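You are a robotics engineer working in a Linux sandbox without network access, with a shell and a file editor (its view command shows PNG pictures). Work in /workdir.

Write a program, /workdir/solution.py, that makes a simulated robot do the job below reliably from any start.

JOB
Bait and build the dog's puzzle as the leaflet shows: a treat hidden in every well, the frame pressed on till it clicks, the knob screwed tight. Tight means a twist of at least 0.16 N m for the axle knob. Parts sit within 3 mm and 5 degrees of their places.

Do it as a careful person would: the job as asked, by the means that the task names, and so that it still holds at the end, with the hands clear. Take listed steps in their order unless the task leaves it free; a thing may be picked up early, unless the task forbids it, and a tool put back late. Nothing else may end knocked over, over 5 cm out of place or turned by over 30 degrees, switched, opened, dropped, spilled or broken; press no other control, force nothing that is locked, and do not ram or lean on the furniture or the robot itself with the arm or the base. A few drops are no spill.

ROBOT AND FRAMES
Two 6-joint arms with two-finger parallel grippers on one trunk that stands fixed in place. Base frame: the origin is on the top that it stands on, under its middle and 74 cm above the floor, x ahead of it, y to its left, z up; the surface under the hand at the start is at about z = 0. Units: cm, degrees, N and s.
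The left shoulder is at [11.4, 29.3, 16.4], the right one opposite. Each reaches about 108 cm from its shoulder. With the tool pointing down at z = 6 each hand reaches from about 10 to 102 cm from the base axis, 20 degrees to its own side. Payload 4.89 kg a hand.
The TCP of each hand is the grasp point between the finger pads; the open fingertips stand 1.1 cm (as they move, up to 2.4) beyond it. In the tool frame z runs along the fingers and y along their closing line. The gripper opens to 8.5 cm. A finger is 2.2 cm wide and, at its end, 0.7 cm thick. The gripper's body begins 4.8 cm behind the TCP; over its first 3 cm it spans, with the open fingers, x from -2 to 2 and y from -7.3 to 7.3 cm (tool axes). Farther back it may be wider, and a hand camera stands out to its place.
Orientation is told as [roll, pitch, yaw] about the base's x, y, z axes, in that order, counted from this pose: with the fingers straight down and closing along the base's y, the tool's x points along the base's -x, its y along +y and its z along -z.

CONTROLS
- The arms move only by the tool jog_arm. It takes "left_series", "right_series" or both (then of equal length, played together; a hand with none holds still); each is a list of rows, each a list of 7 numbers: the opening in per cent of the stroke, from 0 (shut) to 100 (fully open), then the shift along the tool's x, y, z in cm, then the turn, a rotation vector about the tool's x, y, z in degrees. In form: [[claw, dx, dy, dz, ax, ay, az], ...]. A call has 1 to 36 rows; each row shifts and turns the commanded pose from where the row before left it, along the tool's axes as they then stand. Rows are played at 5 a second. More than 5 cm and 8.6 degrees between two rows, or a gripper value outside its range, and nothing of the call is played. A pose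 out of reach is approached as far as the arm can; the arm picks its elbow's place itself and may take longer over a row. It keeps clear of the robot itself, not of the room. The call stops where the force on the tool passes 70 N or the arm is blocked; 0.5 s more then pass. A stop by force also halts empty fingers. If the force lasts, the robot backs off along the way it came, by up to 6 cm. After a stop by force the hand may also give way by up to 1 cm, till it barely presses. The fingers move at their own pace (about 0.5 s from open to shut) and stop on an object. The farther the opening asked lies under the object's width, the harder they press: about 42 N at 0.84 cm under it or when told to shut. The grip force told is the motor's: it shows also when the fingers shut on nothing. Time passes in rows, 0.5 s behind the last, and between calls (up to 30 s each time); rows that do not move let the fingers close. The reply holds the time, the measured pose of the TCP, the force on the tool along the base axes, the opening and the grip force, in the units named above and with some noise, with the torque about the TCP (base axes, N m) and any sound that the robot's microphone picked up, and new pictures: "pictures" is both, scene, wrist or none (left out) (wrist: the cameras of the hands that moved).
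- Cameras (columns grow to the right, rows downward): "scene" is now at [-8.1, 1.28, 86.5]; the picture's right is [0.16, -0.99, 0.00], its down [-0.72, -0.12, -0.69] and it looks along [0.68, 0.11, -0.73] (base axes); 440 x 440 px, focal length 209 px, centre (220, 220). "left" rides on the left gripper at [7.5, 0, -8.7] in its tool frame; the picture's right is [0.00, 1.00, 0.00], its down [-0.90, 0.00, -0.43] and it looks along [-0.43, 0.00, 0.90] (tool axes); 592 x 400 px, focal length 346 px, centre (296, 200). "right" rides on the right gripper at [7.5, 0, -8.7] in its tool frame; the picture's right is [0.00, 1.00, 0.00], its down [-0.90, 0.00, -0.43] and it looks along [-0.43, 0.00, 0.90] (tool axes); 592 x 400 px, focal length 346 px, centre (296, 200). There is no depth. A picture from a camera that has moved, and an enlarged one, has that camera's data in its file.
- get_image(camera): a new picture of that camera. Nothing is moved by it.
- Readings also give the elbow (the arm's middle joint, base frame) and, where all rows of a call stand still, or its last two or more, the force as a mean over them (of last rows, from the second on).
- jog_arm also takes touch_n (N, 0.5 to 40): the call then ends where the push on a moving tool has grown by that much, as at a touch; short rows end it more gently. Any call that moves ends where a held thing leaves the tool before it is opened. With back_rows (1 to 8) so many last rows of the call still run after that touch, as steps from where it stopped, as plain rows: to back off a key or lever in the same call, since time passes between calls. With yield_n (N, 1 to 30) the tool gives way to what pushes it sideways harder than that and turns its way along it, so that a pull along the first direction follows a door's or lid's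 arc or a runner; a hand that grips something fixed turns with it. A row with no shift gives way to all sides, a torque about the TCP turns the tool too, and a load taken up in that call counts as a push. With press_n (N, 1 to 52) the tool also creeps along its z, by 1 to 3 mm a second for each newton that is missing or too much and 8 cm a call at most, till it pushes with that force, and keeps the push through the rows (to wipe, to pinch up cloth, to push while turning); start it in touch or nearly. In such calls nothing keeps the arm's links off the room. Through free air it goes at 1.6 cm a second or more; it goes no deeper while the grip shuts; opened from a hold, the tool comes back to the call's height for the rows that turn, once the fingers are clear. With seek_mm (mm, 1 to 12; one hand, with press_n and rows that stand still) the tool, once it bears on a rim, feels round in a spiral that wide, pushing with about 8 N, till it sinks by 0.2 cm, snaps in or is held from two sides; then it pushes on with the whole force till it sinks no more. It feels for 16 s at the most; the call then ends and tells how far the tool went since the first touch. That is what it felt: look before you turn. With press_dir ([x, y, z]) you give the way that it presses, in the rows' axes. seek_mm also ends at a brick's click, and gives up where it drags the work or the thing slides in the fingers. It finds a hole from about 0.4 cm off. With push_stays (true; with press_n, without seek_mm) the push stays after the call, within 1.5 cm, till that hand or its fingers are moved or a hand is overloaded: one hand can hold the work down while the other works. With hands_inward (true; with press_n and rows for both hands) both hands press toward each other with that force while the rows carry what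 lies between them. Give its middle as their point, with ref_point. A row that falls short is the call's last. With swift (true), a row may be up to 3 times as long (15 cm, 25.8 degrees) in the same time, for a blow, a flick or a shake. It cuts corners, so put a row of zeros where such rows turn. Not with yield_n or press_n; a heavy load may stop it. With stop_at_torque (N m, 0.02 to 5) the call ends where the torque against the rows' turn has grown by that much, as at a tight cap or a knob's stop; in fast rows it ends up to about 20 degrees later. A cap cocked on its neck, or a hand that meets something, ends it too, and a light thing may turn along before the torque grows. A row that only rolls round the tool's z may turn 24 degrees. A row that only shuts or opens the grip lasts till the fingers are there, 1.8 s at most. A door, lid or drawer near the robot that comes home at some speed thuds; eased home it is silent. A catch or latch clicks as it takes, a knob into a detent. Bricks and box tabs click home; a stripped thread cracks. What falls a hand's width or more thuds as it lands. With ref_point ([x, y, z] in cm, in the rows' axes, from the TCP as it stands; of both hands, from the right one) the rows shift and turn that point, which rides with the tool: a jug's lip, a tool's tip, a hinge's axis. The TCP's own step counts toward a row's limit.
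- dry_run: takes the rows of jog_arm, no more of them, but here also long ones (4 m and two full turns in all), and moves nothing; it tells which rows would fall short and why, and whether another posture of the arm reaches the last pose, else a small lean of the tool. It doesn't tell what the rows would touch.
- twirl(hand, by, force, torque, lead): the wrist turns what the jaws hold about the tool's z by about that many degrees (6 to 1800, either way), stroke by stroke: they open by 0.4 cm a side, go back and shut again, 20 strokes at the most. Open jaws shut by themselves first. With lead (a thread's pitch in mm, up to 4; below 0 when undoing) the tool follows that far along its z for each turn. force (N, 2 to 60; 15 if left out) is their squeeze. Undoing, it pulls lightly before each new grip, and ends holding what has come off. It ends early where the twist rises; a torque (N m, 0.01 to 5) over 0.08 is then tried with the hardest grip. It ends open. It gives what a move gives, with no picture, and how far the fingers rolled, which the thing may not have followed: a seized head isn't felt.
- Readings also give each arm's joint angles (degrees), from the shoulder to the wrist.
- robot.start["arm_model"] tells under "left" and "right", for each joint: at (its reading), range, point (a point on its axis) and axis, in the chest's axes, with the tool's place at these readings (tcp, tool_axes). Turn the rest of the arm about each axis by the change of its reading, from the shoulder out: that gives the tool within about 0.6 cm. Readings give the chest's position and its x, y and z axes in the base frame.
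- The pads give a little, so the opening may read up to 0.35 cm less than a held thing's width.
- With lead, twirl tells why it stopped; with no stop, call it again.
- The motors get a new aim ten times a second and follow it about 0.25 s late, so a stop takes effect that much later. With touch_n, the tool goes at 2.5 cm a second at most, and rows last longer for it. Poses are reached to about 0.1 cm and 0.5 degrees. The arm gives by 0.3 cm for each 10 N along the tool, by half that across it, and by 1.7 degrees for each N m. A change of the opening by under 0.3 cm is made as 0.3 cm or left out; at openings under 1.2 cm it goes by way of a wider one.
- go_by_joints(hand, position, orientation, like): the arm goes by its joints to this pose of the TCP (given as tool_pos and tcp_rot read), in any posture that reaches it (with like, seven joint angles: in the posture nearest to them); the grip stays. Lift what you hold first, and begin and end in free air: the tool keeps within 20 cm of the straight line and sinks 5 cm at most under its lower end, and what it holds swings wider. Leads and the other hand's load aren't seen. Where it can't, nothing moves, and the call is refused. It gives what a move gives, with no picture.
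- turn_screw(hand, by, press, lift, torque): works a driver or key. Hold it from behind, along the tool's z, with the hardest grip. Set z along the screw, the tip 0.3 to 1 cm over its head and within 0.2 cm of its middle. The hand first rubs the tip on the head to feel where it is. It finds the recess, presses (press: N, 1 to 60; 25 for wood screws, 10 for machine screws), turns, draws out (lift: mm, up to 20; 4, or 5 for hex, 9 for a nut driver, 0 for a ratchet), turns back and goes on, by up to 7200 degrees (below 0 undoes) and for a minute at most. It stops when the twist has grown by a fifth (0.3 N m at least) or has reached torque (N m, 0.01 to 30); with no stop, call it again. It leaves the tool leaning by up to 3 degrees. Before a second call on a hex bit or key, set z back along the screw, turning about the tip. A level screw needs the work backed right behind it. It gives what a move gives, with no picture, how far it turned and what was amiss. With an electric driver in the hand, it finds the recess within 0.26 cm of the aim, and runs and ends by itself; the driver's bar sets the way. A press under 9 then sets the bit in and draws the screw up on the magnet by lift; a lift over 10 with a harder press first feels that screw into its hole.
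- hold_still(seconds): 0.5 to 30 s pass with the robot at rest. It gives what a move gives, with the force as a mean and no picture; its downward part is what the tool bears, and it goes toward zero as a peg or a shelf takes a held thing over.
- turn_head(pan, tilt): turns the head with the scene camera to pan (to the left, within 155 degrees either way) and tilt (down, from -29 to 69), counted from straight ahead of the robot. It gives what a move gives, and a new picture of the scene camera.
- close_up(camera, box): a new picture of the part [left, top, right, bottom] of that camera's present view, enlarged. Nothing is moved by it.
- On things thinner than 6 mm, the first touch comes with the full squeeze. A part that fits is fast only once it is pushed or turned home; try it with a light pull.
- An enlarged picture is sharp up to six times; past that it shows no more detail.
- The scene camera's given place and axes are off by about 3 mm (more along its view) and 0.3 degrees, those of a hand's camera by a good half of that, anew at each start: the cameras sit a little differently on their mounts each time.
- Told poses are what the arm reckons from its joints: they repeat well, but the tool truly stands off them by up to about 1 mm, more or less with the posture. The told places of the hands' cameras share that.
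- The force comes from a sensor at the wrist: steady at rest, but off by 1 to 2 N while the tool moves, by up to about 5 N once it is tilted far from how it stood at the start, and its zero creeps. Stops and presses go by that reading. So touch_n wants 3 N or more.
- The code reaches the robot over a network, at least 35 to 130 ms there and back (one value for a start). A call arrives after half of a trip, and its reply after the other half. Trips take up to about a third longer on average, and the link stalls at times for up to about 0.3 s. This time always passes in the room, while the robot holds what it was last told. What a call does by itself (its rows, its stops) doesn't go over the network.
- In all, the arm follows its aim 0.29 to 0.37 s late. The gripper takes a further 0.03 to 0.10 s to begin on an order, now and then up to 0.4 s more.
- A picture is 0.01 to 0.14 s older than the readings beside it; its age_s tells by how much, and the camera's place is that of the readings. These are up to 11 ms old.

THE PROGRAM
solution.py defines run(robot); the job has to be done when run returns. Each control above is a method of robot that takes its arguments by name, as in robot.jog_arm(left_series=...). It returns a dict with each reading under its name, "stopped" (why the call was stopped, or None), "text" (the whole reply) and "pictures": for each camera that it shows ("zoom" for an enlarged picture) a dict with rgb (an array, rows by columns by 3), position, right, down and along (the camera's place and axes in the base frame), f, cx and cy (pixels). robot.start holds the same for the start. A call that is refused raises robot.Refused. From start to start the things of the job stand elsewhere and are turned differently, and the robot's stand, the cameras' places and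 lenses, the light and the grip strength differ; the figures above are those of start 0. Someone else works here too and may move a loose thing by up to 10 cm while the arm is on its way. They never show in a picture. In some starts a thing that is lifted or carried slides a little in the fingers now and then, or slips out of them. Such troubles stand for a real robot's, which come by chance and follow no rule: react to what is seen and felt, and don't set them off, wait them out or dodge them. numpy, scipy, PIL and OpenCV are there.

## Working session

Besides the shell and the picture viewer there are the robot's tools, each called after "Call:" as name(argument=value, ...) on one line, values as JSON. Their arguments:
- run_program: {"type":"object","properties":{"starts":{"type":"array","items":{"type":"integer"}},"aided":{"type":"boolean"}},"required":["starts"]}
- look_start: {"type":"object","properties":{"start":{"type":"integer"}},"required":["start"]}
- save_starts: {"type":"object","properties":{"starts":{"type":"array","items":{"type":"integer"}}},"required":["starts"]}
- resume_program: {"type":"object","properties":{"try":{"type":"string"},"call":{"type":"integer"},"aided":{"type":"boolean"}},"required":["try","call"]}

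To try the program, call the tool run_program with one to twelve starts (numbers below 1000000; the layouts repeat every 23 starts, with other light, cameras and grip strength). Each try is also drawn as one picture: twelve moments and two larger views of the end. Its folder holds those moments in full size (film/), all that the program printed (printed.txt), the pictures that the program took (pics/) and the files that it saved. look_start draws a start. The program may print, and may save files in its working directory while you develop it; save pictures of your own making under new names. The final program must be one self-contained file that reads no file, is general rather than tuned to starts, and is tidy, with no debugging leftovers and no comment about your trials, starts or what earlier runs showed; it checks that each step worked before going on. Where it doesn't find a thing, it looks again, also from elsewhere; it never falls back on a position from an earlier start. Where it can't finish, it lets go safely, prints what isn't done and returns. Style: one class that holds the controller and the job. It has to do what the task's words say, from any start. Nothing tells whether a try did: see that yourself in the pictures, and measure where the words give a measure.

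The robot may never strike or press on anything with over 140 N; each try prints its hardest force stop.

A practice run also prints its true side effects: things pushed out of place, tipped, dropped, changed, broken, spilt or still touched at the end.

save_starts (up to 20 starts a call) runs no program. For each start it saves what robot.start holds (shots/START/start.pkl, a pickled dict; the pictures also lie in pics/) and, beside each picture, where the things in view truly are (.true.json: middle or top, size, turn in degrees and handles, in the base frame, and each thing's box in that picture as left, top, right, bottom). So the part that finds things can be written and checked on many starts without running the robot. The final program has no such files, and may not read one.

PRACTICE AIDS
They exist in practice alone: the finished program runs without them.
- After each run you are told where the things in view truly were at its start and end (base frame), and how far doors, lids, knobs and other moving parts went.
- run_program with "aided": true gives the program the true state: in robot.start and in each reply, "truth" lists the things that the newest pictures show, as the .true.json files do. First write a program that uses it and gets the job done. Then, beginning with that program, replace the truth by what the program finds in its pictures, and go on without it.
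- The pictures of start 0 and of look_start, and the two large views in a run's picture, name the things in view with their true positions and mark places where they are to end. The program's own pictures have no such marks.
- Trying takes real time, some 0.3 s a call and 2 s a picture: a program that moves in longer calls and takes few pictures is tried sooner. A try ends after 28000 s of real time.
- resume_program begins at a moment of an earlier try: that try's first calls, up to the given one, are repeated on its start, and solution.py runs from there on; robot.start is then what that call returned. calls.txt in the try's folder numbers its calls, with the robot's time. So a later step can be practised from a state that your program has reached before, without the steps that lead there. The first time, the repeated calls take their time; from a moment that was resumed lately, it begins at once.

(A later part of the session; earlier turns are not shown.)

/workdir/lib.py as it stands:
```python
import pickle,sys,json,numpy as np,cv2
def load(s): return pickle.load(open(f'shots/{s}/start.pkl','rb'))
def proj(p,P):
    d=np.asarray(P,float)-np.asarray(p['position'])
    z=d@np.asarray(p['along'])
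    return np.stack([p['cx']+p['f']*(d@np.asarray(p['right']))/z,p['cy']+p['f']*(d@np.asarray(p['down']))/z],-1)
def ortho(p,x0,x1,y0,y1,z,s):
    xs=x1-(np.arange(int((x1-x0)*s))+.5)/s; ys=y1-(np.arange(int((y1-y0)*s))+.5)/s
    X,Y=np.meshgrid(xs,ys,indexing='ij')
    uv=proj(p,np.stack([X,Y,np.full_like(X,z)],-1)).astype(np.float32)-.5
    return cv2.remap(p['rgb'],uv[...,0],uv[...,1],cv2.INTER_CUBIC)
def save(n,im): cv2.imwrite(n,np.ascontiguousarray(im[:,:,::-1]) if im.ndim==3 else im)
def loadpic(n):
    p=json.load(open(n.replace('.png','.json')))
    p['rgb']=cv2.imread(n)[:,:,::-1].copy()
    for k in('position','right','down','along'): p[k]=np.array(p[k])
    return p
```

```bash
cd /workdir && cat src/c_vision.py src/d_find.py
```

```text
    # ------------------------------------------------------------------ pictures

    @staticmethod
    def project(view, points):
        seen = carry(view["to_camera"], points)
        return view["centre"] + view["f"] * seen[..., :2] / np.maximum(seen[..., 2:], 0.5)

    @staticmethod
    def sample(image, pixels):
        maps = (pixels.reshape(len(pixels), -1, 2) - 0.5).astype(np.float32)
        values = cv2.remap(image, maps, None, cv2.INTER_LINEAR)
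        return values.reshape(pixels.shape[:-1] + image.shape[2:])

    def paint(self, mask, view, points, value):
        hull = cv2.convexHull(self.project(view, points).astype(np.float32))
        cv2.fillConvexPoly(mask, np.round(hull - 0.5).astype(np.int32), value)

    def develop(self, picture, camera):
        """A view: the picture's redness, yellowness and brightness, and its true camera pose."""
        told = shift(*picture["position"])
        told[:3, :3] = np.c_[picture["right"], picture["down"], picture["along"]]
        pose = told @ self.mount[camera]
        light = np.log(cv2.GaussianBlur(picture["rgb"].astype(np.float32), (0, 0), 0.8) + 8)
        red, green, blue = np.moveaxis(light - self.grey[camera], -1, 0).astype(np.float32)
        view = {"told": told, "pose": pose, "to_camera": inverse(pose),
                "f": picture["f"], "centre": np.array([picture["cx"], picture["cy"]]),
                "colour": np.dstack([red - green, green - blue, green])}
        free = np.zeros(green.shape, np.float32)
        free[1:-1, 1:-1] = 1
        view["carrier"] = np.eye(4) if camera == "scene" else self.tool(camera)
        if camera != "scene":
            for middle, half in self.finger_boxes(self.now[camera + "_width"] + 0.1):
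                self.paint(free, view, carry(view["carrier"], middle + (half + 0.1) * CORNERS), 0)
        view["free"] = cv2.erode(free, np.ones((5, 5)))
        return view

    def look(self, camera=None):
        camera = camera or self.hand
        self.rest()
        picture = self.robot.get_image(camera=camera)["pictures"][camera]
        self.wide[camera] = self.develop(picture, camera)
        return self.wide[camera]

    def zoom(self, kind, pose, margin, camera=None):
        """An enlarged view of a part and a margin around it."""
        camera = camera or self.hand
        self.rest()
        wide = self.wide[camera]
        if camera != "scene":
            pose = wide["carrier"] @ inverse(self.tool()) @ pose
        points = carry(pose, np.vstack(PIECES[kind]))[:, None] + 0.7 * margin * CORNERS
        pixels = self.project(wide, points.reshape(-1, 3))
        low = np.clip(pixels.min(0), 0, 2 * wide["centre"] - 40)
        high = np.clip(pixels.max(0), low + 40, 2 * wide["centre"])
        reply = self.robot.close_up(camera=camera, box=[int(edge) for edge in (*low, *high)])
        return self.develop(reply["pictures"]["zoom"], camera)

    def without(self, view, parts):
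        """The view with these parts blanked out."""
        free = view["free"].copy()
        for part in parts:
            for piece in PIECES[part.kind]:
                points = (piece[:, None] + 0.12 * CORNERS).reshape(-1, 3)
                self.paint(free, view, carry(part.pose, points), 0)
        return dict(view, free=free)

    def balance(self, view, camera):
        """Takes the mat as the grey by which this camera's colours are judged."""
        grid = np.array(list(product(range(-15, 16), range(-42, 43), [0])), float)
        pixels = self.project(view, carry(self.mat, grid[np.abs(grid[:, 1]) > 17]))
        seen = self.sample(view["free"], pixels) > 0.5
        red, yellow, bright = np.median(self.sample(view["colour"], pixels)[seen], axis=0)
        self.grey[camera] = self.grey[camera] + bright + [red, 0, -yellow]
        view["colour"] -= np.float32([red, yellow, bright])

    @staticmethod
    def likeness(kind, colour):
        """How much each colour is that of the part, from 0 to 1."""
        red, yellow, bright = np.moveaxis(colour, -1, 0)

        def ramp(value, none, full):
            return np.clip((value - none) / (full - none), 0, 1)

        if kind == "treat":
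            return (ramp(red + yellow, 0.6, 1.0) * ramp(red - 0.3 * yellow, 0.0, 0.08)
                    * ramp(red - 0.8 * yellow, 0.06, -0.02))
        if kind == "slider":
            return ramp(red, 0.0, 0.14) * ramp(yellow, -0.08, -0.28)
        if kind == "cone":
            return ramp(red, 0.0, -0.12) * ramp(yellow, -0.05, -0.2)
        if kind == "frame":
            return ramp(red, -0.08, -0.25) * ramp(np.abs(yellow) + 0.45 * red, 0.05, -0.03)
        if kind == "lid":
            return ramp(red, -0.04, -0.18) * ramp(yellow + 0.45 * red, -0.03, 0.07)
        if kind == "yellow cup":
            return ramp(yellow - 2.2 * red, 0.15, 0.35) * ramp(red, -0.15, -0.08)
        if kind == "orange cup":
            return ramp(red - 0.55 * yellow, 0.0, 0.18) * ramp(yellow - 0.25 * red, 0.03, 0.1)
        if kind == "pin":
            return ramp(red - 1.6 * np.abs(yellow), 0.15, 0.35)
        plain = ramp(np.abs(red) + np.abs(yellow), 0.42, 0.25)
        if kind == "knob":
            return plain * ramp(bright, 0.35, -0.9)
        return plain * ramp(bright, 0.1, 0.5) * ramp(yellow, 0.35, 0.08)

    # ------------------------------------------------------------------ outlines

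    def edges(self, kind, pose, view):
        """Points on the part's visible edges: (places, picture normals, is on the outline)."""
        loops = []
        for piece in PIECES[kind]:
            points = carry(pose, piece)
            pixels = self.project(view, points)
            order = cv2.convexHull(pixels.astype(np.float32), returnPoints=False)[:, 0]
            loops.append((points[order], pixels[order]))
        outlines = len(loops)
        tops = [points[:, 2].max() for points in PIECES[kind] + RIMS.get(kind, [])]
        sight = view["pose"][:3, 3] - pose[:3, 3]
        if sight @ pose[:3, 2] > 0.3 * np.linalg.norm(sight):
            rims = [carry(pose, rim) for rim in RIMS.get(kind, [])]
            loops += [(rim, self.project(view, rim)) for rim in rims]
        sides = []
        for points, pixels in loops:
            run = np.r_[pixels[1:], pixels[:1]] - pixels
            length = np.hypot(*run.T) + 1e-9
            sides.append((length, run[:, ::-1] * [1, -1] / length[:, None]))
        spacing = max(sum(length.sum() for length, _ in sides) / 240, 2.0)
        found = []
        for index, ((points, _), (length, normals)) in enumerate(zip(loops, sides)):
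            along = np.interp(np.arange(0, length.sum(), spacing), np.r_[0, length.cumsum()],
                              np.arange(len(length) + 1))
            side, share = along.astype(int) % len(length), (along % 1)[:, None]
            places = points[side] * (1 - share) + points[(side + 1) % len(points)] * share
            pixels, shown = self.project(view, places), np.ones(len(places), bool)
            for other in range(outlines):
                if other != index and (index < outlines or tops[other] > tops[index] + 0.2):
                    walls = sides[other][1]
                    shown &= (pixels @ walls.T - (loops[other][1] * walls).sum(1)).max(1) > 1
            found.append((places[shown], normals[side][shown],
                          np.full(shown.sum(), index < outlines)))
        return [np.concatenate(column) for column in zip(*found)]

    def match(self, kind, pose, view, reach):
        """Looks across each edge, up to `reach` cm, for the edge in the picture.

        Gives the edge points, their normals, how far off the picture's edges are (pixels)
        and how distinct they are (0 to 1).
        """
        places, normals, outer = self.edges(kind, pose, view)
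        pixels = self.project(view, places)
        span = max(reach * view["f"] / np.linalg.norm(places.mean(0) - view["pose"][:3, 3]), 2.5)
        seen = self.sample(view["free"], pixels) > 0.5
        if seen.sum() < 8:
            return places[:0], normals[:0], np.zeros(0), np.zeros(0)
        places, normals, outer, pixels = places[seen], normals[seen], outer[seen], pixels[seen]
        step = max(span / 12, 1.0)
        count = int(span / step) + 2
        offsets = np.arange(-count, count + 1) * step
        line = pixels[:, None] + offsets[None, :, None] * normals[:, None]
        aside = (normals[:, ::-1] * [1.5, -1.5])[:, None]
        colour = sum(self.sample(view["colour"], line + k * aside) for k in (-1, 0, 1)) / 3
        change = colour[:, 2:] - colour[:, :-2]
        strength = np.linalg.norm(change * [1, 1, 0.6], axis=-1)
        if kind in KINDS and kind not in PLAIN:
            like = self.likeness(kind, colour)
            leaving = np.clip(like[:, :-2] - like[:, 2:], -0.1, 0.3)
            strength *= np.where(outer[:, None], 0.5 + 5 * leaving, 1)
        free = self.sample(view["free"], line) > 0.5
        strength *= free[:, 2:] & free[:, :-2]
        before, here, after = strength[:, :-2], strength[:, 1:-1], strength[:, 2:]
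        nearness = np.exp(-(offsets[2:-2] / span) ** 2)
        merit = ((here >= before) & (here > after)) * np.sqrt(here) * nearness
        best = np.arange(len(places)), merit.argmax(1)
        before, here, after = before[best], here[best], after[best]
        peak = np.clip((after - before) / np.maximum(4 * here - 2 * (before + after), 1e-6), -1, 1)
        distinct = (merit[best] > 0) * here ** 2 / (here ** 2 + 0.04 ** 2)
        return places, normals, offsets[2:-2][best[1]] + peak * step, distinct

    def fit(self, kind, guess, views, slack, reaches=(0.8, 0.5, 0.3, 0.2, 0.12, 0.08, 0.05),
            axes=np.eye(3)):
        """Moves a guessed pose till the part's edges lie on those in the views.

        `slack` is how far the guess may be off: three shifts and three turns along `axes`.
        """
        pose, moved = guess, np.zeros(6)
        slack = np.r_[slack[:3], np.radians(slack[3:])]
        for reach in reaches:
            middle = self.middle(kind, pose)
            normal, pull = np.eye(6), -moved
            for view in views:
                places, normals, off, weight = self.match(kind, pose, view, reach)
                seen = carry(view["to_camera"], places)
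                way = np.c_[normals, -(normals * seen[:, :2]).sum(1) / seen[:, 2]]
                way = way @ view["pose"][:3, :3].T
                rows = np.c_[way @ axes, np.cross(places - middle, way) @ axes] * slack
                pixel = seen[:, 2] / view["f"]
                spread = np.maximum(0.4 * reach, 0.7 * pixel)
                weight = weight / (spread ** 2 + (off * pixel) ** 2) / 4
                normal += rows.T @ (rows * weight[:, None])
                pull += rows.T @ (off * pixel * weight)
            step = np.linalg.solve(normal, pull)
            moved += step
            step = step * slack
            pose = shift(*axes @ step[:3]) @ turned_about(pose, middle, np.degrees(axes @ step[3:]))
        return pose

    def agreement(self, kind, pose, views):
        """The share of the part's edges that the views show where this pose has them."""
        shares = []
        for view in views:
            places, _, off, distinct = self.match(kind, pose, view, 0.1)
            if not len(places):
                return 0.0
            scale = view["f"] / np.linalg.norm(places.mean(0) - view["pose"][:3, 3])
            shares.append(np.mean(distinct * np.exp(-(off / max(0.045 * scale, 1.3)) ** 2)))
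        return float(np.mean(shares))

    def best_fit(self, kind, guesses, views, slack):
        """The best of the fits from several guesses, and its agreement."""
        rough = [self.fit(kind, guess, views, slack, (1.2, 0.8, 0.5, 0.3, 0.2))
                 for guess in guesses]
        rough.sort(key=lambda pose: -self.agreement(kind, pose, views))
        fine = [self.fit(kind, pose, views, slack, (0.3, 0.2, 0.2, 0.12, 0.12, 0.08, 0.05))
                for pose in rough[:5]]
        scores = [self.agreement(kind, pose, views) for pose in fine]
        return fine[int(np.argmax(scores))], max(scores)

    @staticmethod
    def middle(kind, pose):
        return carry(pose, UP * PIECES[kind][0][:, 2].max() / 2)

    # ------------------------------------------------------------------ the work place

    def find_base(self):
        """Finds the light base on its dark mat with the head's camera."""
        for head in (None, (0, 55), (25, 55), (-25, 55)):
            if head:
                self.call("turn_head", pan=head[0], tilt=head[1])
            view = self.look("scene")
            grid = np.dstack(np.meshgrid(np.arange(20.0, 90), np.arange(-50.0, 60), BASE_TOP))
            red, yellow, bright = np.moveaxis(
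                self.sample(view["colour"], self.project(view, grid)), -1, 0)
            light = bright - np.abs(red) - np.abs(yellow)
            contrast = cv2.blur(light, (19, 29)) - cv2.blur(light, (25, 35))
            place = grid[np.unravel_index(contrast.argmax(), contrast.shape)]
            guesses = [shift(*place) @ turn(z=yaw) for yaw in range(-15, 16, 5)]
            base, agreement = self.best_fit(
                "base", guesses, [self.zoom("base", shift(*place), 6, "scene")], (3, 3, 0, 0, 0, 9))
            if agreement > 0.5:
                self.base, self.mat = base, base @ shift(3, 0, MAT_TOP - BASE_TOP)
                return
        raise Unfinished("the puzzle's base isn't in sight")

    def find_easel(self):
        """Measures the leaflet's easel, which stands between the robot and the mat."""
        x = self.mat[0, 3] - MAT_HALF[0] - 6
        view = self.zoom("easel", shift(x, 6), 14, "scene")
        guesses = [shift(x + dx, y) @ turn(z=yaw)
                   for dx, y, yaw in product((-4, -2, 0, 2, 4), range(-4, 21, 2), (-7, 0, 7))]
        self.easel, agreement = self.best_fit("easel", guesses, [view], (5, 5, 0, 0, 0, 10))
        if agreement < 0.2:
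            raise Unfinished("the leaflet's easel isn't in sight")

    def calibrate(self):
        """Finds how the hand's camera sits on its mount, from several views of the base."""
        views = []
        for y, z, yaw in ((-8, 19, 0), (0, 18, -80), (0, 11, 0), (0, 18, 80), (8, 19, 0)):
            side = SIDE[self.hand]
            self.travel(self.base @ shift(0, -y * side, z) @ turn(z=yaw) @ FINGERS_DOWN)
            views.append(self.look())
        for _ in range(3):
            sightings = []
            for view in views:
                view["pose"] = view["told"] @ self.mount[self.hand]
                view["to_camera"] = inverse(view["pose"])
                pose = self.fit("base", self.base, [view], (1, 1, 0.3, 0.3, 0.3, 2))
                places, normals, off, weight = self.match("base", pose, view, 0.1)
                sightings.append((view, carry(inverse(pose), places), normals, weight,
                                  (self.project(view, places) * normals).sum(1) + off))

            def unpack(values):
                return (shift(*values[:3]) @ turn(*values[3:6]),
                        self.base @ shift(*values[6:8]) @ turn(z=values[8]))

            def misses(values):
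                mount, base = unpack(values)
                found = [2 * values[:6]]
                for view, places, normals, weight, seen in sightings:
                    moved = dict(view, to_camera=inverse(view["told"] @ mount))
                    pixels = self.project(moved, carry(base, places))
                    found.append(weight * ((pixels * normals).sum(1) - seen))
                return np.concatenate(found)

            best = least_squares(misses, np.zeros(9), loss="cauchy", f_scale=0.5)
            self.mount[self.hand], self.base = unpack(best.x)
        if self.agreement("base", self.base, views) < 0.5:
            raise Unfinished("the hand's camera doesn't show the base where it should be")

    def follow_base(self):
        """Measures the base anew from where the hand is now."""
        hidden = [part for part in self.built() if part.kind not in ("treat", "rail")]
        if self.load:
            hidden.append(Part(self.load.kind, self.tool() @ self.load.in_hand))
        views = [self.without(self.look(), hidden)]
        self.base = self.fit("base", self.base, views, (0.5, 0.5, 0.05, 0.05, 0.05, 1),
                             (0.4, 0.25, 0.15, 0.1, 0.05))

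    def built(self):
        return [Part(part.kind, self.base @ part.pose) for part in self.placed]

    def ground(self, points):
        """The height of what lies under each point."""
        on_mat, on_base = (carry(inverse(pose), points)[..., :2] for pose in (self.mat, self.base))
        return np.select([(np.abs(on_base) < BASE_HALF).all(-1),
                          (np.abs(on_mat) < MAT_HALF).all(-1), on_mat[..., 1] < IRONING_BOARD_Y],
                         [BASE_TOP, MAT_TOP, IRONING_BOARD_TOP], 0.0)

    # ------------------------------------------------------------------ loose parts

    @staticmethod
    def stamps(kind, yaw):
        """Weights, at three to the cm, for the part's footprint and for a band around it."""
        outline = carry(turn(z=yaw), np.vstack(PIECES[kind]))
        half = int(3 * np.abs(outline[:, :2]).max()) + 4
        inside = np.zeros((2 * half + 1,) * 2, np.uint8)
        holes = [carry(turn(z=yaw), RIMS[kind][0])] if kind in ("frame", "ring") else []
        for points, value in zip([outline] + holes, (1, 0)):
            corners = cv2.convexHull(np.round(16 * (2.8 * points[:, :2] + half)).astype(np.int32))
            cv2.fillConvexPoly(inside, corners, value, shift=4)
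        around = cv2.dilate(inside, cv2.getStructuringElement(cv2.MORPH_ELLIPSE, (7, 7))) - inside
        return inside / inside.sum(), around / around.sum()

    def roundness(self, kind, view, grid):
        """How fully each point of the grid is circled by sharp edges of the part's size."""
        def colour(offset):
            return self.sample(view["colour"], self.project(view, carry(self.mat, grid + offset)))

        slope = (colour([0.1, 0, 0]) - colour([-0.1, 0, 0])
                 + 1j * (colour([0, 0.1, 0]) - colour([0, -0.1, 0])))
        grain = (slope ** 2).sum(-1) / ((np.abs(slope) ** 2).sum(-1) + 0.15 ** 2)
        offsets = (np.arange(-6, 7) + 1j * np.arange(-6, 7)[:, None]) / 3
        band = np.abs(np.abs(offsets) - KINDS[kind].width / 2 + 0.1) < 0.35
        shares = []
        for way in (1, 1j, -1, -1j):
            arc = band & (np.abs(np.angle(offsets * way)) < 1.1)
            weights = arc * np.exp(2j * np.angle(offsets)) / arc.sum()
            shares.append(cv2.filter2D(grain.real, -1, weights.real)
                          + cv2.filter2D(grain.imag, -1, weights.imag))
        return (np.mean(shares, axis=0) + np.min(shares, axis=0)) / 2

    def spots(self, kind, view):
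        """Patches on the table with the part's colour and footprint, as roughly placed parts."""
        table = np.zeros_like(view["free"])
        self.paint(table, view, carry(self.mat, TABLE), 1)
        free = table * view["free"]
        grid = np.dstack(np.meshgrid(np.arange(-114, 78) / 3, np.arange(-192, 192) / 3,
                                     KINDS[kind].level))
        pixels = self.project(view, carry(self.mat, grid))
        like = self.sample(self.likeness(kind, view["colour"]) * free, pixels)
        seen = self.sample(free, pixels)
        yaws = range(0, KINDS[kind].symmetry, 45 if kind in PLAIN else ROUND)
        scores = []
        for yaw in yaws:
            inside, around = (
                cv2.filter2D(like, -1, stamp) / np.maximum(cv2.filter2D(seen, -1, stamp), least)
                for stamp, least in zip(self.stamps(kind, yaw), (0.8, 0.05)))
            scores.append(inside - around)
        best, turns = np.max(scores, axis=0), np.argmax(scores, axis=0)
        if kind in PLAIN:
            best = 0.4 * best + self.roundness(kind, view, grid) * np.minimum(4 * inside, 1)
        found = []
        while best.max() > (0.35 if kind == "treat" else 0.2) and len(found) < KINDS[kind].count + 3:
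            at = np.unravel_index(best.argmax(), best.shape)
            pose = self.mat @ shift(*grid[at][:2]) @ turn(z=yaws[turns[at]])
            found.append(Part(kind, pose, best[at]))
            best[np.linalg.norm(grid - grid[at], axis=-1) < 0.85 * np.ptp(SKINS[kind][:, 0])] = 0
        return found

    def notice(self, view, kinds=tuple(KINDS)):
        """Brings the list of loose parts up to date with what the view shows of these kinds."""
        for kind in kinds:
            missing = KINDS[kind].count - sum(part.kind == kind for part in self.placed)
            hidden = [Part("easel", self.easel)]
            hidden += [part for part in self.built() if part.kind == kind]
            if kind in PLAIN or kind == "treat":
                hidden += [part for part in self.loose + self.built()
                           if part.kind in SWIVELS and part.score > 0.3]
            if self.holder is not None and kind != "pin":
                hidden.append(Part("holder", self.holder))
            if kind in PLAIN and len(self.placed) < 12:
                hidden.append(Part("base", self.base))
            found = self.spots(kind, self.without(view, hidden)) if missing else []
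            found = [part for part in found if not any(
                other.kind == kind and apart(other.pose, part.pose) < 1.5 for other in self.mistaken)]
            kept = [part for part in self.loose if part.kind == kind and self.sample(
                view["free"], self.project(view, carry(part.pose, SKINS[kind]))).mean() < 0.9]
            known = []
            for part in sorted(found + kept, key=lambda part: -part.score):
                if all(apart(part.pose, other.pose) > 0.8 * np.ptp(SKINS[kind][:, 1])
                       for other in known):
                    known.append(part)
            self.loose = [part for part in self.loose if part.kind != kind] + known[:missing]
            if kind == "pin" and self.holder is None and known and known[0].score > 0.5:
                self.holder = known[0].pose

    def survey(self, stations=((-12, 30), (-2, 12))):
        """Looks over this hand's half of the table from high up."""
        for x, y in stations:
            self.opening[self.hand] = FULL_OPENING
            self.travel(self.mat @ shift(x, y * SIDE[self.hand], 34) @ FINGERS_DOWN @ turn(y=12))
            view = self.look()
            self.balance(view, self.hand)
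            self.mat = self.fit("mat", self.mat, [view], (1, 1, 0, 0, 0, 1))
            self.notice(view)

    def hover(self, part, aside=0.0):
        """Brings the hand's camera over a part, or by so much to either side."""
        point, things = carry(part.pose, UP * KINDS[part.kind].level), self.obstacles()
        poses = [shift(*point) @ turn(z=yaw) @ shift(-1.5, side, height) @ FINGERS_DOWN
                 for height in (14, 18) for yaw in range(0, 360, 30) for side in {aside, -aside}]
        self.opening[self.hand] = FULL_OPENING
        self.travel(min(poses, key=lambda pose: self.strain(pose) + pose[2, 3] / 8
                        + self.crowding(pose, FULL_OPENING, things, 1.5)))

    def postures(self, part, view, tilts):
        """Ways in which a part may rest, by these tilts, where the view shows it."""
        anchor = UP * KINDS[part.kind].level
        point = carry(part.pose, anchor)
        sight = point - view["pose"][:3, 3]
        yaws = {ROUND: [0], 45: [0, 15, 30], 180: [0, 90], 360: [0, 180]}[KINDS[part.kind].symmetry]
        for tilt, yaw in product(tilts, yaws):
            for way in range(0, 360, 360 if tilt == 0 else 90 if tilt < 80 else 30):
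                pose = turned_about(part.pose @ turn(z=yaw), point,
                                    tilt * (self.mat @ turn(z=way))[:3, 0])
                for _ in range(2):
                    points = carry(pose, SKINS[part.kind] if tilt else [0 * UP])
                    pose = shift(*sight / sight[2] * (self.ground(points) - points[:, 2]).max()) @ pose
                yield pose

    def measure(self, part):
        """The exact pose of a part that was noticed from where the hand is now."""
        kind = part.kind
        views = [self.zoom(kind, part.pose, 2.0)]
        pose, agreement = self.best_fit(kind, self.postures(part, views[0], [0]), views,
                                        (1, 1, 0.03, 0.1, 0.1, 20))
        around = carry(pose, 1.2 * SKINS[kind])
        if agreement < 0.55 or np.ptp(self.ground(around)) > 0:
            self.hover(part, aside=11)
            views.append(self.zoom(kind, part.pose, 2.5))
            tilts = (0, 10, 25) if np.ptp(SKINS[kind][:, 0]) > 6 else (0, 15, 35, 55, 95)
            pose, agreement = self.best_fit(kind, self.postures(part, views[0], tilts), views,
                                            (1, 1, 1, 20, 20, 20))
        return Part(kind, pose, agreement)

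    def locate(self, kind):
        """Finds a loose part of this kind, and leaves the nearer hand over it."""
        searches = [(hand, stations) for stations in (((-12, 30), (-2, 12)), ((6, 34), (-16, 20)))
                    for hand in sorted(SIDE, key=lambda hand: hand != self.hand)]
        for _ in range(24):
            known = [part for part in self.loose if part.kind == kind]
            if not known:
                if not searches:
                    break
                hand, stations = searches.pop(0)
                self.use(hand)
                self.mistaken = [] if len(searches) == 1 else self.mistaken
                self.survey(stations)
                continue
            expected = max(known, key=lambda part: min(part.score, 0.6)
                           - apart(part.pose, self.tool()) / 500)
            self.use("left" if (inverse(self.base) @ expected.pose)[1, 3]
                     > (-15 if self.hand == "left" else 15) else "right")
            self.hover(expected)
            self.notice(self.look(), [kind])
            near = [part for part in self.loose
                    if part.kind == kind and apart(part.pose, expected.pose) < 3]
            if near:
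                seen = max(near, key=lambda part: part.score)
                part = self.measure(seen)
                self.loose = [other for other in self.loose if other is not seen]
                if part.score > 0.42:
                    return part
                self.mistaken.append(seen)
        raise Unfinished(f"no loose {kind} is in sight")
```

```bash
cd /workdir && cat src/e_plan.py src/f_job.py; cat mk.py dbg.py lg.sh
```

```text
    # ------------------------------------------------------------------ room for the hand

    @staticmethod
    def fingertip(width):
        """How far the fingertips stand beyond the TCP at this opening."""
        return np.interp(width, (0, 1.55, 2.65, 4, 5.65, 7, 8.5),
                         (2.37, 2.41, 2.34, 2.2, 1.95, 1.61, 1.06))

    def finger_boxes(self, width):
        """The fingers as boxes in the tool's frame: (middle, half size)."""
        tip = self.fingertip(width)
        return [(np.array([0, side * (width + thick) / 2, tip - back]),
                 np.array([half_x, thick / 2, half_z]))
                for half_x, thick, back, half_z in ((1.1, 0.75, 1, 1), (1.1, 1.4, 2.9, 0.9),
                                                    (1.9, 3.1, 5.5, 1.7))
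                for side in (-1, 1)]

    def obstacles(self):
        parts = self.loose + self.built() + [Part("easel", self.easel)]
        if self.holder is not None:
            parts.append(Part("holder", self.holder))
        return np.vstack([carry(part.pose, SKINS[part.kind]) for part in parts])

    def gaps(self, pose, width, things):
        """How far the hand and its load stay from the things, and from the ground."""
        boxes = self.finger_boxes(width) + HAND_BOXES
        if self.load:
            points = carry(self.load.in_hand, SKINS[self.load.kind])
            boxes.append(((points.min(0) + points.max(0)) / 2, np.ptp(points, axis=0) / 2))
        middles, halves = (np.array(column)[:, None] for column in zip(*boxes))
        near = carry(inverse(pose), things)
        near = near[((near > (middles - halves).min(0) - 2)
                     & (near < (middles + halves).max(0) + 2)).all(1)]
        outside = np.maximum(np.abs(near - middles) - halves, 0)
        hand = carry(pose, (middles + halves * LATTICE)[:-1 if self.load else None]).reshape(-1, 3)
        if self.load:
            hand = np.r_[hand, carry(pose, points) + 0.1 * UP]
        return (np.sqrt((outside ** 2).sum(-1).min(initial=4.0)),
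                (hand[:, 2] - self.ground(hand)).min())

    def arm_gap(self, pose, easel):
        """How far the shoulder, the upper arm and the wrist stay from the easel."""
        side = SIDE[self.hand]
        root, wrist = np.array([6, 42 * side, 16.4]), carry(pose, -24.2 * UP)
        ahead = turn(z=self.heading(pose))[:3, 0]
        inward = side * np.cross(ahead, UP)
        link = side * np.cross(inward, pose[:3, 2])
        knuckle = wrist - 10 * link / np.linalg.norm(link)
        out, up = (knuckle - root) @ ahead, (knuckle - root)[2]
        span = np.hypot(out, up)
        lift = np.arctan2(up, out) + np.arccos(min((span ** 2 + 269.6) / (85 * span), 1))
        links = ((root, 16.5 * inward, 6.2), (knuckle, -14 * inward, 4.4),
                 (root + 13.8 * inward, 42.5 * (ahead * np.cos(lift) + UP * np.sin(lift)), 5.3))
        gaps = []
        for start, run, radius in links:
            points = carry(easel, SKINS["easel"]) - start
            share = np.clip(points @ run / (run @ run), 0, 1)
            gaps.append(np.linalg.norm(points - share[:, None] * run, axis=1).min() - radius)
        return min(gaps)

    def strain(self, pose):
        """How awkward a pose is for the wrist; about 1 for a quarter turn."""
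        stance = self.stance(pose)
        twist, lean = abs(stance[5] - self.heading(pose)), np.hypot(*stance[3:5])
        return (twist / 90) ** 2 + (lean / 20) ** 2 + 1000 * (twist > 163 or lean > 66)

    def crowding(self, pose, width, things, margin=0.5):
        """How much room a pose lacks: 0 with room to spare, 20 or more where it touches."""
        beside, below = self.gaps(pose, width, things)
        return (20 * max(1 - beside / margin, 0) + 200 * max(0.1 - below, 0)
                + 10 * max(1 - self.arm_gap(pose, self.easel), 0))

    def grips(self, kind):
        """Poses of the tool on a part, each with its lean against the part's axis."""
        shape = KINDS[kind]
        for lean, yaw in product(range(-60, 61, 10), range(0, 360, shape.grip_step)):
            slant = np.sin(np.radians(lean))
            height = shape.grip[1] + (1.1 - 0.7 * abs(slant)) * abs(slant) - 0.15 * abs(slant)
            yield lean, (shift(shape.grip[0], 0, height) @ turn(z=yaw) @ turn(y=lean)
                         @ shift(-0.7 * slant, 0, self.fingertip(shape.width)) @ FINGERS_DOWN)

    def plan_grip(self, part, seat):
        """The best way to take a part for this seat: (the part's pose, grip, opening)."""
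        shape, things = KINDS[part.kind], self.obstacles()
        poses = [part.pose]
        if shape.symmetry == ROUND:
            downhill = np.degrees(np.arctan2(part.pose[2, 1], part.pose[2, 0]))
            poses = [part.pose @ turn(z=downhill if tilt_of(part.pose) > 4 else -yaw_of(part.pose))]
        if part.kind in TWO_SIDED:
            poses.append(poses[0] @ shift(z=SKINS[part.kind][:, 2].max()) @ turn(y=180))
        options = []
        for pose, (lean, grip) in product(poses, self.grips(part.kind)):
            tool = pose @ grip
            cost = self.strain(tool) + 4 * (lean != 0) + (lean / 20) ** 2 + 25 * tool[2, 1] ** 2
            if shape.symmetry >= 180:
                cost += 2 * min(self.strain(self.base @ seat @ turn(z=yaw) @ grip)
                                for yaw in range(0, 360, shape.symmetry))
            options += [(cost + extra, pose, grip, shape.width + spare)
                        for spare, extra in ((1.5, 0), (0.7, 2))]
        best, least = None, np.inf
        for cost, pose, grip, opening in sorted(options, key=lambda option: option[0]):
            if cost >= least:
                break
            cost += max(self.crowding(pose @ grip, opening, things),
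                        self.crowding(pose @ grip, shape.width, things),
                        self.crowding(pose @ grip @ shift(z=-3.5), opening, things))
            if cost < least:
                best, least = (pose, grip, opening), cost
        if least > 70:
            raise Unfinished(f"there is no room to take the {part.kind}")
        return best

    def free_place(self):
        """A pose of the tool that stands its load on a clear part of the mat, close by."""
        kind, in_hand = self.load
        here, things = self.tool() @ in_hand, self.obstacles()
        places = [self.mat @ shift(x, y) for x in range(-10, 15, 2) for y in range(-40, 41, 2)]
        for margin in (2.0, 1.0):
            for place in sorted(places, key=lambda place: apart(place, here)):
                poses = [place @ turn(z=yaw) for yaw in range(0, 360, 30)]
                for pose in sorted(poses, key=lambda pose: self.strain(pose @ inverse(in_hand)))[:7]:
                    tool = pose @ inverse(in_hand)
                    under = carry(pose, SKINS[kind][::7])[:, None] + margin * CORNERS
                    if ((self.ground(under) == MAT_TOP).all()
                            and self.crowding(tool, KINDS[kind].width + 1.5, things, margin) < 1):
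                        return tool
        raise Unfinished(f"there is no room on the mat for the {kind}")

    # ------------------------------------------------------------------ handling

    def holding(self):
        """Whether the fingers are still kept apart by their load."""
        return self.reading("width") > self.opening[self.hand] + 0.25

    def pick(self, part, seat):
        """Takes a part and lifts it; tells whether it is in the hand."""
        kind = part.kind
        pose, grip, self.opening[self.hand] = self.plan_grip(part, seat)
        self.loose.append(part)
        self.travel(pose @ grip @ shift(z=-3.5))
        views = [self.zoom(kind, pose, 1.5)]
        seen = self.fit(kind, pose, views, (1, 1, 0.02, 0.3, 0.3, 5 * (KINDS[kind].symmetry > ROUND)))
        if self.agreement(kind, seen, views) < 0.3 or apart(seen, pose) > 0.7:
            return False
        self.move(seen @ grip @ shift(z=-3.0))
        if not self.move(seen @ grip, 0.4, touch_n=5) and np.linalg.norm(
                (inverse(seen @ grip) @ self.tool())[:3, 3]) > 0.15:
            self.move(self.tool() @ shift(z=-4))
            self.survey()
            return False
        self.set_opening(KINDS[kind].width - 1.0)
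        if not self.holding() or self.reading("width") > KINDS[kind].width + 0.35:
            self.let_go()
            return False
        self.loose.pop()
        self.load = Load(kind, inverse(self.tool()) @ seen)
        self.rise(3.0, 1.0)
        return True

    def let_go(self, spare=1.2):
        """Opens the fingers and draws them back."""
        self.set_opening(min(self.reading("width") + spare, FULL_OPENING))
        self.load = None
        self.move(self.tool() @ shift(z=-4.5), 1.5)

    def check_load(self):
        """Measures how the part sits in the fingers; tells whether it is still there."""
        if not self.holding():
            return False
        kind, in_hand = self.load
        self.rest()
        tool = self.tool()
        views = [self.zoom(kind, tool @ in_hand, 1.2)]
        spin = 4 * (KINDS[kind].symmetry > ROUND)
        pose = self.fit(kind, tool @ in_hand, views, (0.5, 0.3, 0.05, 1, 2, spin), axes=tool[:3, :3])
        self.load = Load(kind, inverse(tool) @ pose)
        return self.agreement(kind, pose, views) > 0.2

    def lay_down(self):
        """Stands the load on the mat, to be taken afresh."""
        kind, in_hand = self.load
        tool = self.free_place()
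        self.travel(shift(z=1.5) @ tool)
        self.move(tool, 0.25, touch_n=4)
        self.loose.append(Part(kind, tool @ in_hand))
        self.let_go()

    def insert(self, seat, depth):
        """Lowers the load into its seat, which it enters `depth` higher up; tells if it is in."""
        kind, things = self.load.kind, self.obstacles()

        def tool_at(place, height=0.0):
            return self.base @ shift(z=height) @ place @ inverse(self.load.in_hand)

        seat = min((seat @ turn(z=yaw) for yaw in range(0, 360, KINDS[kind].symmetry)),
                   key=lambda place: self.strain(tool_at(place))
                   + self.crowding(tool_at(place), KINDS[kind].width + 1.2, things))
        self.travel(tool_at(seat, depth + 1.2))
        for x, y in ((0, 0), (0, 0), (0.08, 0.05), (-0.08, -0.05), (-0.08, 0.1), (0.08, -0.1)):
            if not self.check_load():
                return False
            self.follow_base()
            place = shift(x, y) @ seat
            self.move(tool_at(place, depth + 0.8))
            self.move(tool_at(place, depth + 0.3))
            self.move(tool_at(place), 0.25, touch_n=5)
            if self.tool()[2, 3] - tool_at(place)[2, 3] < 0.2:
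                return True
            self.move(tool_at(place, depth + 1.2), 1.0)
        return False

    def sits(self, kind, seat):
        """Whether a picture shows the part in its seat."""
        goal = self.base @ seat
        self.opening[self.hand] = FULL_OPENING
        self.rise(5.0)
        views = [self.zoom(kind, goal, 1.5)]
        pose = self.fit(kind, goal, views, (1, 1, 0.3, 10, 10, 10))
        return (self.agreement(kind, pose, views) > 0.3 and apart(pose, goal) < 0.7)

    def install(self, kind, seat, depth, release=None, fasten=None):
        """Fetches a part and puts it into its seat on the base."""
        for _ in range(7):
            if not self.pick(self.locate(kind), seat):
                continue
            if tilt_of(FINGERS_DOWN @ self.load.in_hand) > 8:
                self.lay_down()
                continue
            if not self.insert(seat if release is None else release, depth):
                if self.holding():
                    self.lay_down()
                else:
                    self.load = None
                    self.survey()
                continue
            if fasten:
                fasten()
            self.let_go()
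            if self.sits(kind, seat):
                self.placed.append(Part(kind, seat))
                return
        raise Unfinished(f"the {kind} won't go into its place")

    def bait(self, well, rim, floor):
        self.install("treat", shift(*well, floor), 0.3, release=shift(*well, rim - 0.2))

    def press_frame(self):
        self.let_go()
        self.set_opening(3.9)
        top = self.base @ shift(z=RAIL_HEIGHT + 0.9 + self.fingertip(3.9)) @ FINGERS_DOWN
        self.move(shift(z=1.2) @ top)
        self.move(top, 0.2, touch_n=4)
        self.jog([np.eye(4)] * 12, press_n=45)

    def screw_knob(self):
        self.call("twirl", hand=self.hand, by=1440, force=30, torque=0.25, lead=1.25)

    def slide_easel(self, goal):
        """Takes the easel by its top edge and slides it along the table."""
        self.use("right")
        grip = (shift(-EASEL_LEAN, -9.5, EASEL_HEIGHT) @ turn(y=-30) @ shift(-0.2, 0, -0.3)
                @ turn(z=90) @ FINGERS_DOWN)
        self.opening[self.hand] = 6.0
        self.travel(self.easel @ grip @ shift(z=-6))
        self.look()
        self.move(self.easel @ grip, 0.5, touch_n=5)
        self.look()
        self.set_opening(0.0)
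        self.move(goal @ inverse(self.easel) @ self.tool(), 0.8)
        self.let_go(5.0)
        self.travel(PARKED[self.hand])
        self.find_easel()

    # ------------------------------------------------------------------ the job

    def prepare(self):
        self.find_base()
        for self.hand in ("left", "right"):
            self.move(PARKED[self.hand])
        self.find_easel()
        self.calibrate()
        self.survey()
        if self.easel[1, 3] > 2.5:
            self.easel_home = self.easel
            self.slide_easel(shift(y=-self.easel[1, 3]) @ self.easel)
        self.use("left")
        self.calibrate()
        self.survey()

    def tidy(self):
        self.travel(PARKED[self.hand])
        if self.easel_home is not None:
            self.slide_easel(self.easel_home)

    def steps(self):
        """The leaflet's steps: (what is to be done, method, arguments)."""
        for well in CONE_WELLS:
            yield "a treat in a cone's well", self.bait, (well, 0.0, -2.0)
        for well in SLIDER_WELLS:
            yield "a treat in a slider's well", self.bait, (well, RAIL_HEIGHT, -1.6)
        yield "a treat in the well by the axle", self.bait, (SWIVEL_WELL, 0.0, -1.6)
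        for well in SLIDER_WELLS:
            yield "a slider over its well", self.install, ("slider", shift(*well), RAIL_HEIGHT)
        yield "the frame", self.install, ("frame", shift(z=RAIL_HEIGHT), 0.7, shift(z=RAIL_HEIGHT + 0.2), self.press_frame)
        for well in CONE_WELLS:
            yield "a cone over its well", self.install, ("cone", shift(*well, -0.6), 0.6)
        for kind, level in (("orange cup", 0.0), ("yellow cup", 2.0)):
            yield f"the {kind}", self.install, (kind, shift(*PIN_HOLE, level), AXLE_HEIGHT - level)
            yield f"a treat in the {kind}", self.bait, (SWIVEL_WELL, level + 2.0, level + 0.4)
        yield "the lid", self.install, ("lid", shift(*PIN_HOLE, 4.0), AXLE_HEIGHT - 4.0)
        yield "the spacer ring", self.install, ("ring", shift(*AXLE, 5.0), AXLE_HEIGHT - 5.0)
        yield "the knob", self.install, ("knob", shift(*AXLE, 5.8), 0.5, shift(*AXLE, 6.8), self.screw_knob)
        yield "the lock pin", self.install, ("pin", shift(*PIN_HOLE, -1.0), 6.0)

    def build(self):
        steps = [("finding the parts", self.prepare, ()), *self.steps()]
        try:
            while steps:
                _, method, arguments = steps[0]
                method(*arguments)
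                steps.pop(0)
        except (Unfinished, self.robot.Refused) as reason:
            print(f"Stopped: {reason}. Not done: {'; '.join(step[0] for step in steps)}.")
        self.tidy()


def run(robot):
    PuzzleBuilder(robot).build()
"""mk.py [clean] | [only=1,2,3] [resume=RUNDIR:STEP]"""
import sys,glob,pickle,base64,zlib
src=''.join(open(f).read() for f in sorted(glob.glob('src/*.py')))
a=dict(x.split('=') if '=' in x else (x,1) for x in sys.argv[1:])
if 'clean' not in a:
    st,first=None,0
    if 'resume' in a:
        d,first=a['resume'].split(':'); n,b=pickle.load(open(f'runs/{d}/dbg.pkl','rb'))['states']['step'+first]; st=base64.b64encode(zlib.compress(b)).decode(); print('resume at call',n)
    src+=open('dbg.py').read()+f"STATE={st!r}\nFIRST={first}\nONLY={'['+a['only']+']' if 'only' in a else None}\nEXTRA=[]\n"
if 'exp' in a: src+=open('exp.py').read()
compile(src,'s','exec'); open('solution.py','w').write(src)


# ======================= development wrapper
import pickle, time, traceback, base64, zlib
def _fmt(a):
    if isinstance(a, np.ndarray) and a.shape == (4, 4):
        u = a @ FINGERS_DOWN if a[2, 2] < -0.35 else a
        return '<%.2f %.2f %.2f y%.1f t%.1f>' % (*a[:3, 3], yaw_of(u), tilt_of(u))
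    if isinstance(a, (float, np.floating)): return '%.2f' % a
    if isinstance(a, dict): return 'V%s' % a.get('n', '')
    if isinstance(a, (tuple, list, np.ndarray)): return '(' + ' '.join(_fmt(x) for x in a) + ')' if len(a) < 25 else '[%d]' % len(a)
    if callable(a) or hasattr(a, '__next__'): return '.'
    return str(a)
class _Robot:
    def __init__(s, r, log): s._r, s._log, s.n, s.start, s.Refused, s.replies = r, log, 0, r.start, r.Refused, {}
    def __getattr__(s, name):
        def f(**k):
            s.n += 1
            r = getattr(s._r, name)(**k)
            for p in r.get('pictures', {}).values(): p['n'] = s.n
            s.replies[s.n] = (name, {a: b for a, b in k.items() if 'series' not in a}, {a: b for a, b in r.items() if a != 'pictures'})
            o = {a: b for a, b in k.items() if 'series' not in a}
            if name in ('jog_arm', 'twirl'):
                h = k.get('hand') or ('left' if 'left_series' in k else 'right')
                extra = [l for l in r['text'].split('\n') if l.strip() and not l.startswith(('left_', 'right_', 'chest', 'head pan', 'time_s', 'left joints', 'right joints'))]
                if o or r['stopped'] or extra:
                    s._log('* %s %s pos%s rot%s F%s T%s w%s g%s %s' % (name, o, *(r[h + q] for q in ('_tool_pos', '_tcp_rot', '_contact_force', '_wrist_torque', '_width', '_finger_force')), ' / '.join(extra)))
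            return r
        return f
def run(robot):
    out = open('log.txt', 'w', buffering=1); depth = [0]; fits = []; states = {}; B = []
    def log(t): print('%4d %6.1f %s%s' % (R.n, B[0].now.get('time_s', 0) if B else 0, ' ' * depth[0], t), file=out)
    R = _Robot(robot, log)
    def state(b):
        d = {k: v for k, v in b.__dict__.items() if k not in ('robot', 'now', 'wide')}
        d['wide'] = {c: {k: v for k, v in w.items() if k not in ('colour', 'free')} for c, w in b.wide.items()}
        d['now'] = {k: v for k, v in b.now.items() if k.startswith(('left_', 'right_', 'time'))}
        return pickle.dumps({k: [tuple(p) for p in v] if k in ('loose', 'placed', 'mistaken') else tuple(v) if k == 'load' and v else v for k, v in d.items()})
    class D(PuzzleBuilder):
        def develop(s, p, c):
            v = PuzzleBuilder.develop(s, p, c); v['n'] = p.get('n', 0); v['cam'] = c
            if B: states[v['n']] = state(s)
            return v
        def steps(s):
            for i, st in enumerate(PuzzleBuilder.steps(s)):
                if i >= FIRST and (ONLY is None or i in ONLY):
                    def go(*a, i=i, st=st):
                        log('=== STEP %d %s' % (i, st[0])); states['step%d' % i] = (R.n, state(s)); st[1](*a)
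                    yield st[0], go, st[2]
    def wrap_(name):
        f = getattr(PuzzleBuilder, name)
        def g(s, *a, **k):
            quiet = name in ('fit', 'agreement') and getattr(g_, 'inside', 0)
            if quiet: return f(s, *a, **k)
            if name in ('best_fit', 'calibrate'): g_.inside = 1
            depth[0] += 1; t = time.process_time()
            try: r = f(s, *a, **k)
            finally:
                depth[0] -= 1
                if name in ('best_fit', 'calibrate'): g_.inside = 0
            t = time.process_time() - t
            if name in ('fit', 'best_fit'):
                fits.append((traceback.extract_stack()[-2].name, a[0], r if name == 'fit' else r[0], [{q: w for q, w in v.items() if q not in ('colour', 'free')} for v in a[2]]))
                a = (a[0], a[1] if name == 'fit' else '', a[2])
            if name == 'agreement': a = a[:1]
            if name in ('plan_grip', 'pick'): a = (a[0].kind,)
            extra = ''
            if name == 'survey': extra = '; '.join('%s %.1f %.1f %.2f' % (p.kind[:3], *p.pose[:2, 3], p.score) for p in s.loose)
            if name == 'calibrate': extra = _fmt(s.mount[s.hand][:3, 3]) + _fmt(rotation_of(s.mount[s.hand])) + _fmt(s.base)
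            if name in ('check_load', 'pick') and s.load: extra = 'in hand ' + _fmt(FINGERS_DOWN @ s.load.in_hand) + ' w%s g%s' % (s.reading('width'), s.reading('finger_force'))
            log('%s%s -> %s %s%s' % (name, _fmt(a), _fmt(r), extra, ' cpu%.1f' % t if t > 1.5 else ''))
            return r
        setattr(D, name, g)
    def g_(): pass
    for name in 'fit best_fit agreement find_base find_easel calibrate survey measure plan_grip free_place pick check_load lay_down insert sits slide_easel press_frame screw_knob'.split() + EXTRA:
        if hasattr(PuzzleBuilder, name): wrap_(name)
    try:
        if STATE:
            b = D.__new__(D); b.__dict__.update(pickle.loads(zlib.decompress(base64.b64decode(STATE)))); b.robot = R; b.now.update(robot.start); b.at_rest = False
            for k in ('loose', 'placed', 'mistaken'): setattr(b, k, [Part(*p) for p in getattr(b, k)])
            D.prepare = lambda s: None
        else: b = D(R)
        B.append(b); b.build(); log('END')
    except Exception:
        log(traceback.format_exc()); print('EXC', traceback.format_exc()[-300:])
    pickle.dump(dict(fits=fits, states=states, replies=R.replies), open('dbg.pkl', 'wb'))
#!/bin/bash
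# lg.sh RUN lo hi [grep]
awk -v a=$2 -v b=$3 '($1>=a && $1<=b) || $1!~/^[0-9]+$/' runs/$1/log.txt | grep -E "${4:-.}" | sed 's/ \(left\|right\) joints allow.*//; s/jog_arm //' | cut -c1-${W:-230}
```

```bash
cd /workdir && cat t9.py ov.py t1.py; ls runs | tail -30
```

```text
from ov import *
CAL=pickle.load(open('cal.pkl','rb'))
N={'swivel cup':'cup','swivel lid':'lid','lock pin':'pin','spacer ring':'ring','puzzle slider':'slider','hiding cone':'cone','round dog treat':'treat','axle knob':'knob','slider frame':'frame'}
ims={}; out={}
for s in (1,3,12,14,19,21):
    D=pickle.load(open(f'runs/009_start{s}/data.pkl','rb')); v=V(s); v.mat=shift(*D['B']+[3,0,1])
    for h,t,ps in D['parts']:
        v.mount[h],v.grey[h],v.base=CAL[s,h]; vs=[]
        for p in ps: v.now=p['read']; vs.append(v.develop(p,h))
        k=N[t['name']]; c=[q for kk in (['orange cup','yellow cup'] if k=='cup' else [k]) for q in v.spots(kk,vs[0]) if apart(q.pose,shift(*t['centre']))<2.5]
        if not c: out.setdefault(k,[]).append(f'{s}:none'); continue
        q=max(c,key=lambda q:q.score); k=q.kind
        _,a0=v.best_fit(k,v.postures(q,vs[1],[0]),vs[1:2],(1,1,.03,.1,.1,20))
        pose,a=v.best_fit(k,v.postures(q,vs[1],[0] if t['tilt']<3 else (0,10,25) if k in SWIVELS else (0,15,35,55,95)),vs[1:],(1,1,1,20,20,20))
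        e=carry(pose,UP*t['size'][2]/2)-t['centre']
        out.setdefault(k,[]).append('%d:s%.2f a%.2f/%.2f t%d/%.0f dz%.2f'%(s,q.score,a0,a,t['tilt'],tilt_of(pose),e[2]))
        if t['tilt']<3: ims[k]=draw(v,ps[2]['rgb'].copy(),k,pose,vs[2],col=(255,0,255) if k in('treat','orange cup','yellow cup','lid','ring') else (255,255,0))
for k,o in out.items(): print(k,' | '.join(o))
montage([ims[k] for k in ims if k!='yellow cup'],3)
"""ov.py RUN [from to] [callers]: overlay of fits"""
from t1 import *
def loadrun(d):
    D=pickle.load(open(f'runs/{d}/dbg.pkl','rb')); D['d']=d; return D
def pic(D,n):
    fs=sorted(glob.glob(f"runs/{D['d']}/pics/*.png"),key=lambda g:int(g.split('/')[-1].split('_')[0]))
    ns=[k for k,r in D['replies'].items() if r[0] in('get_image','close_up','turn_head')]
    return loadpic(fs[len(fs)-len(ns)+ns.index(n)])
def at(D,n):
    b=PuzzleBuilder.__new__(PuzzleBuilder); b.__dict__.update(pickle.loads(D['states'][n]))
    for k in('loose','placed','mistaken'): setattr(b,k,[Part(*p) for p in getattr(b,k)])
    if b.load: b.load=Load(*b.load)
    return b
def viewat(D,n,cam=None):
    b=at(D,n); return b.develop(pic(D,n),cam or b.hand)
def montage(ims,cols=5,name='pics/z1.png'):
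    ims=ims+[ims[0]*0]*(-len(ims)%cols); save(name,np.vstack([np.hstack(ims[i:i+cols]) for i in range(0,len(ims),cols)]))
def tile(D,n,cam,kind,pose,label,W=370):
    b=at(D,n); p=pic(D,n); view=b.develop(p,cam); k=min(W/p['rgb'].shape[1],W/1.48/p['rgb'].shape[0])
    im=p['rgb'].copy(); e=cv2.morphologyEx(view['free'],cv2.MORPH_GRADIENT,np.ones((2,2)))>0; im[e]=(0,160,255)
    im=cv2.resize(im,None,fx=k,fy=k,interpolation=cv2.INTER_AREA)
    for u in b.project(view,b.edges(kind,pose,view)[0]): cv2.circle(im,tuple(int((a*k-.5)*16) for a in u),10,(255,0,255) if kind in('treat','orange cup','yellow cup','lid','base','ring') else (0,255,0),-1,cv2.LINE_AA,4)
    c=np.zeros((int(W/1.48)+1,W,3),np.uint8); c[:im.shape[0],:im.shape[1]]=im; cv2.putText(c,f'{n} {label}',(3,13),0,.45,(0,255,255)); return c
if __name__=='__main__':
    import os; os.system('rm -f pics/z1.png'); ims=[]; lo,hi=map(int,sys.argv[2:4]); sel=sys.argv[4:]
    for d in sys.argv[1].split(','):
        D=loadrun(d)
        for who,kind,pose,views in D['fits']:
            if sel and not any(all(w in (who,kind) for w in q.split('+')) for q in sel): continue
            ims+=[(D,v['n'],v['cam'],kind,pose,d[-7:]+' '+who) for v in views if lo<=v['n']<=hi]
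    ims=ims[:30]; W,cols=(592,min(3,len(ims))) if len(ims)<=9 else (370,5)
    montage([tile(*i,W=W) for i in ims],cols)
from lib import *
import time,glob
exec(''.join(open(f).read() for f in sorted(glob.glob('src/*.py'))))
np.set_printoptions(suppress=True,precision=2,linewidth=170)
class R_:
    def __init__(s,n): s.start=load(n)
def V(n=0): return PuzzleBuilder(R_(n))
def draw(v,im,kind,pose,view,k=1,col=(255,0,0)):
    for u in v.project(view,v.edges(kind,pose,view)[0]): cv2.circle(im,tuple(int(a*k) for a in u),0 if k<=1 else 1,col,-1)
    return im
002_start0
004_start22
005_start22
006_start0
006_start11
006_start7
007_start11
008_start11
009_start1
009_start12
009_start14
009_start19
009_start21
009_start3
010_start2
010_start21
010_start8
011_start2
```

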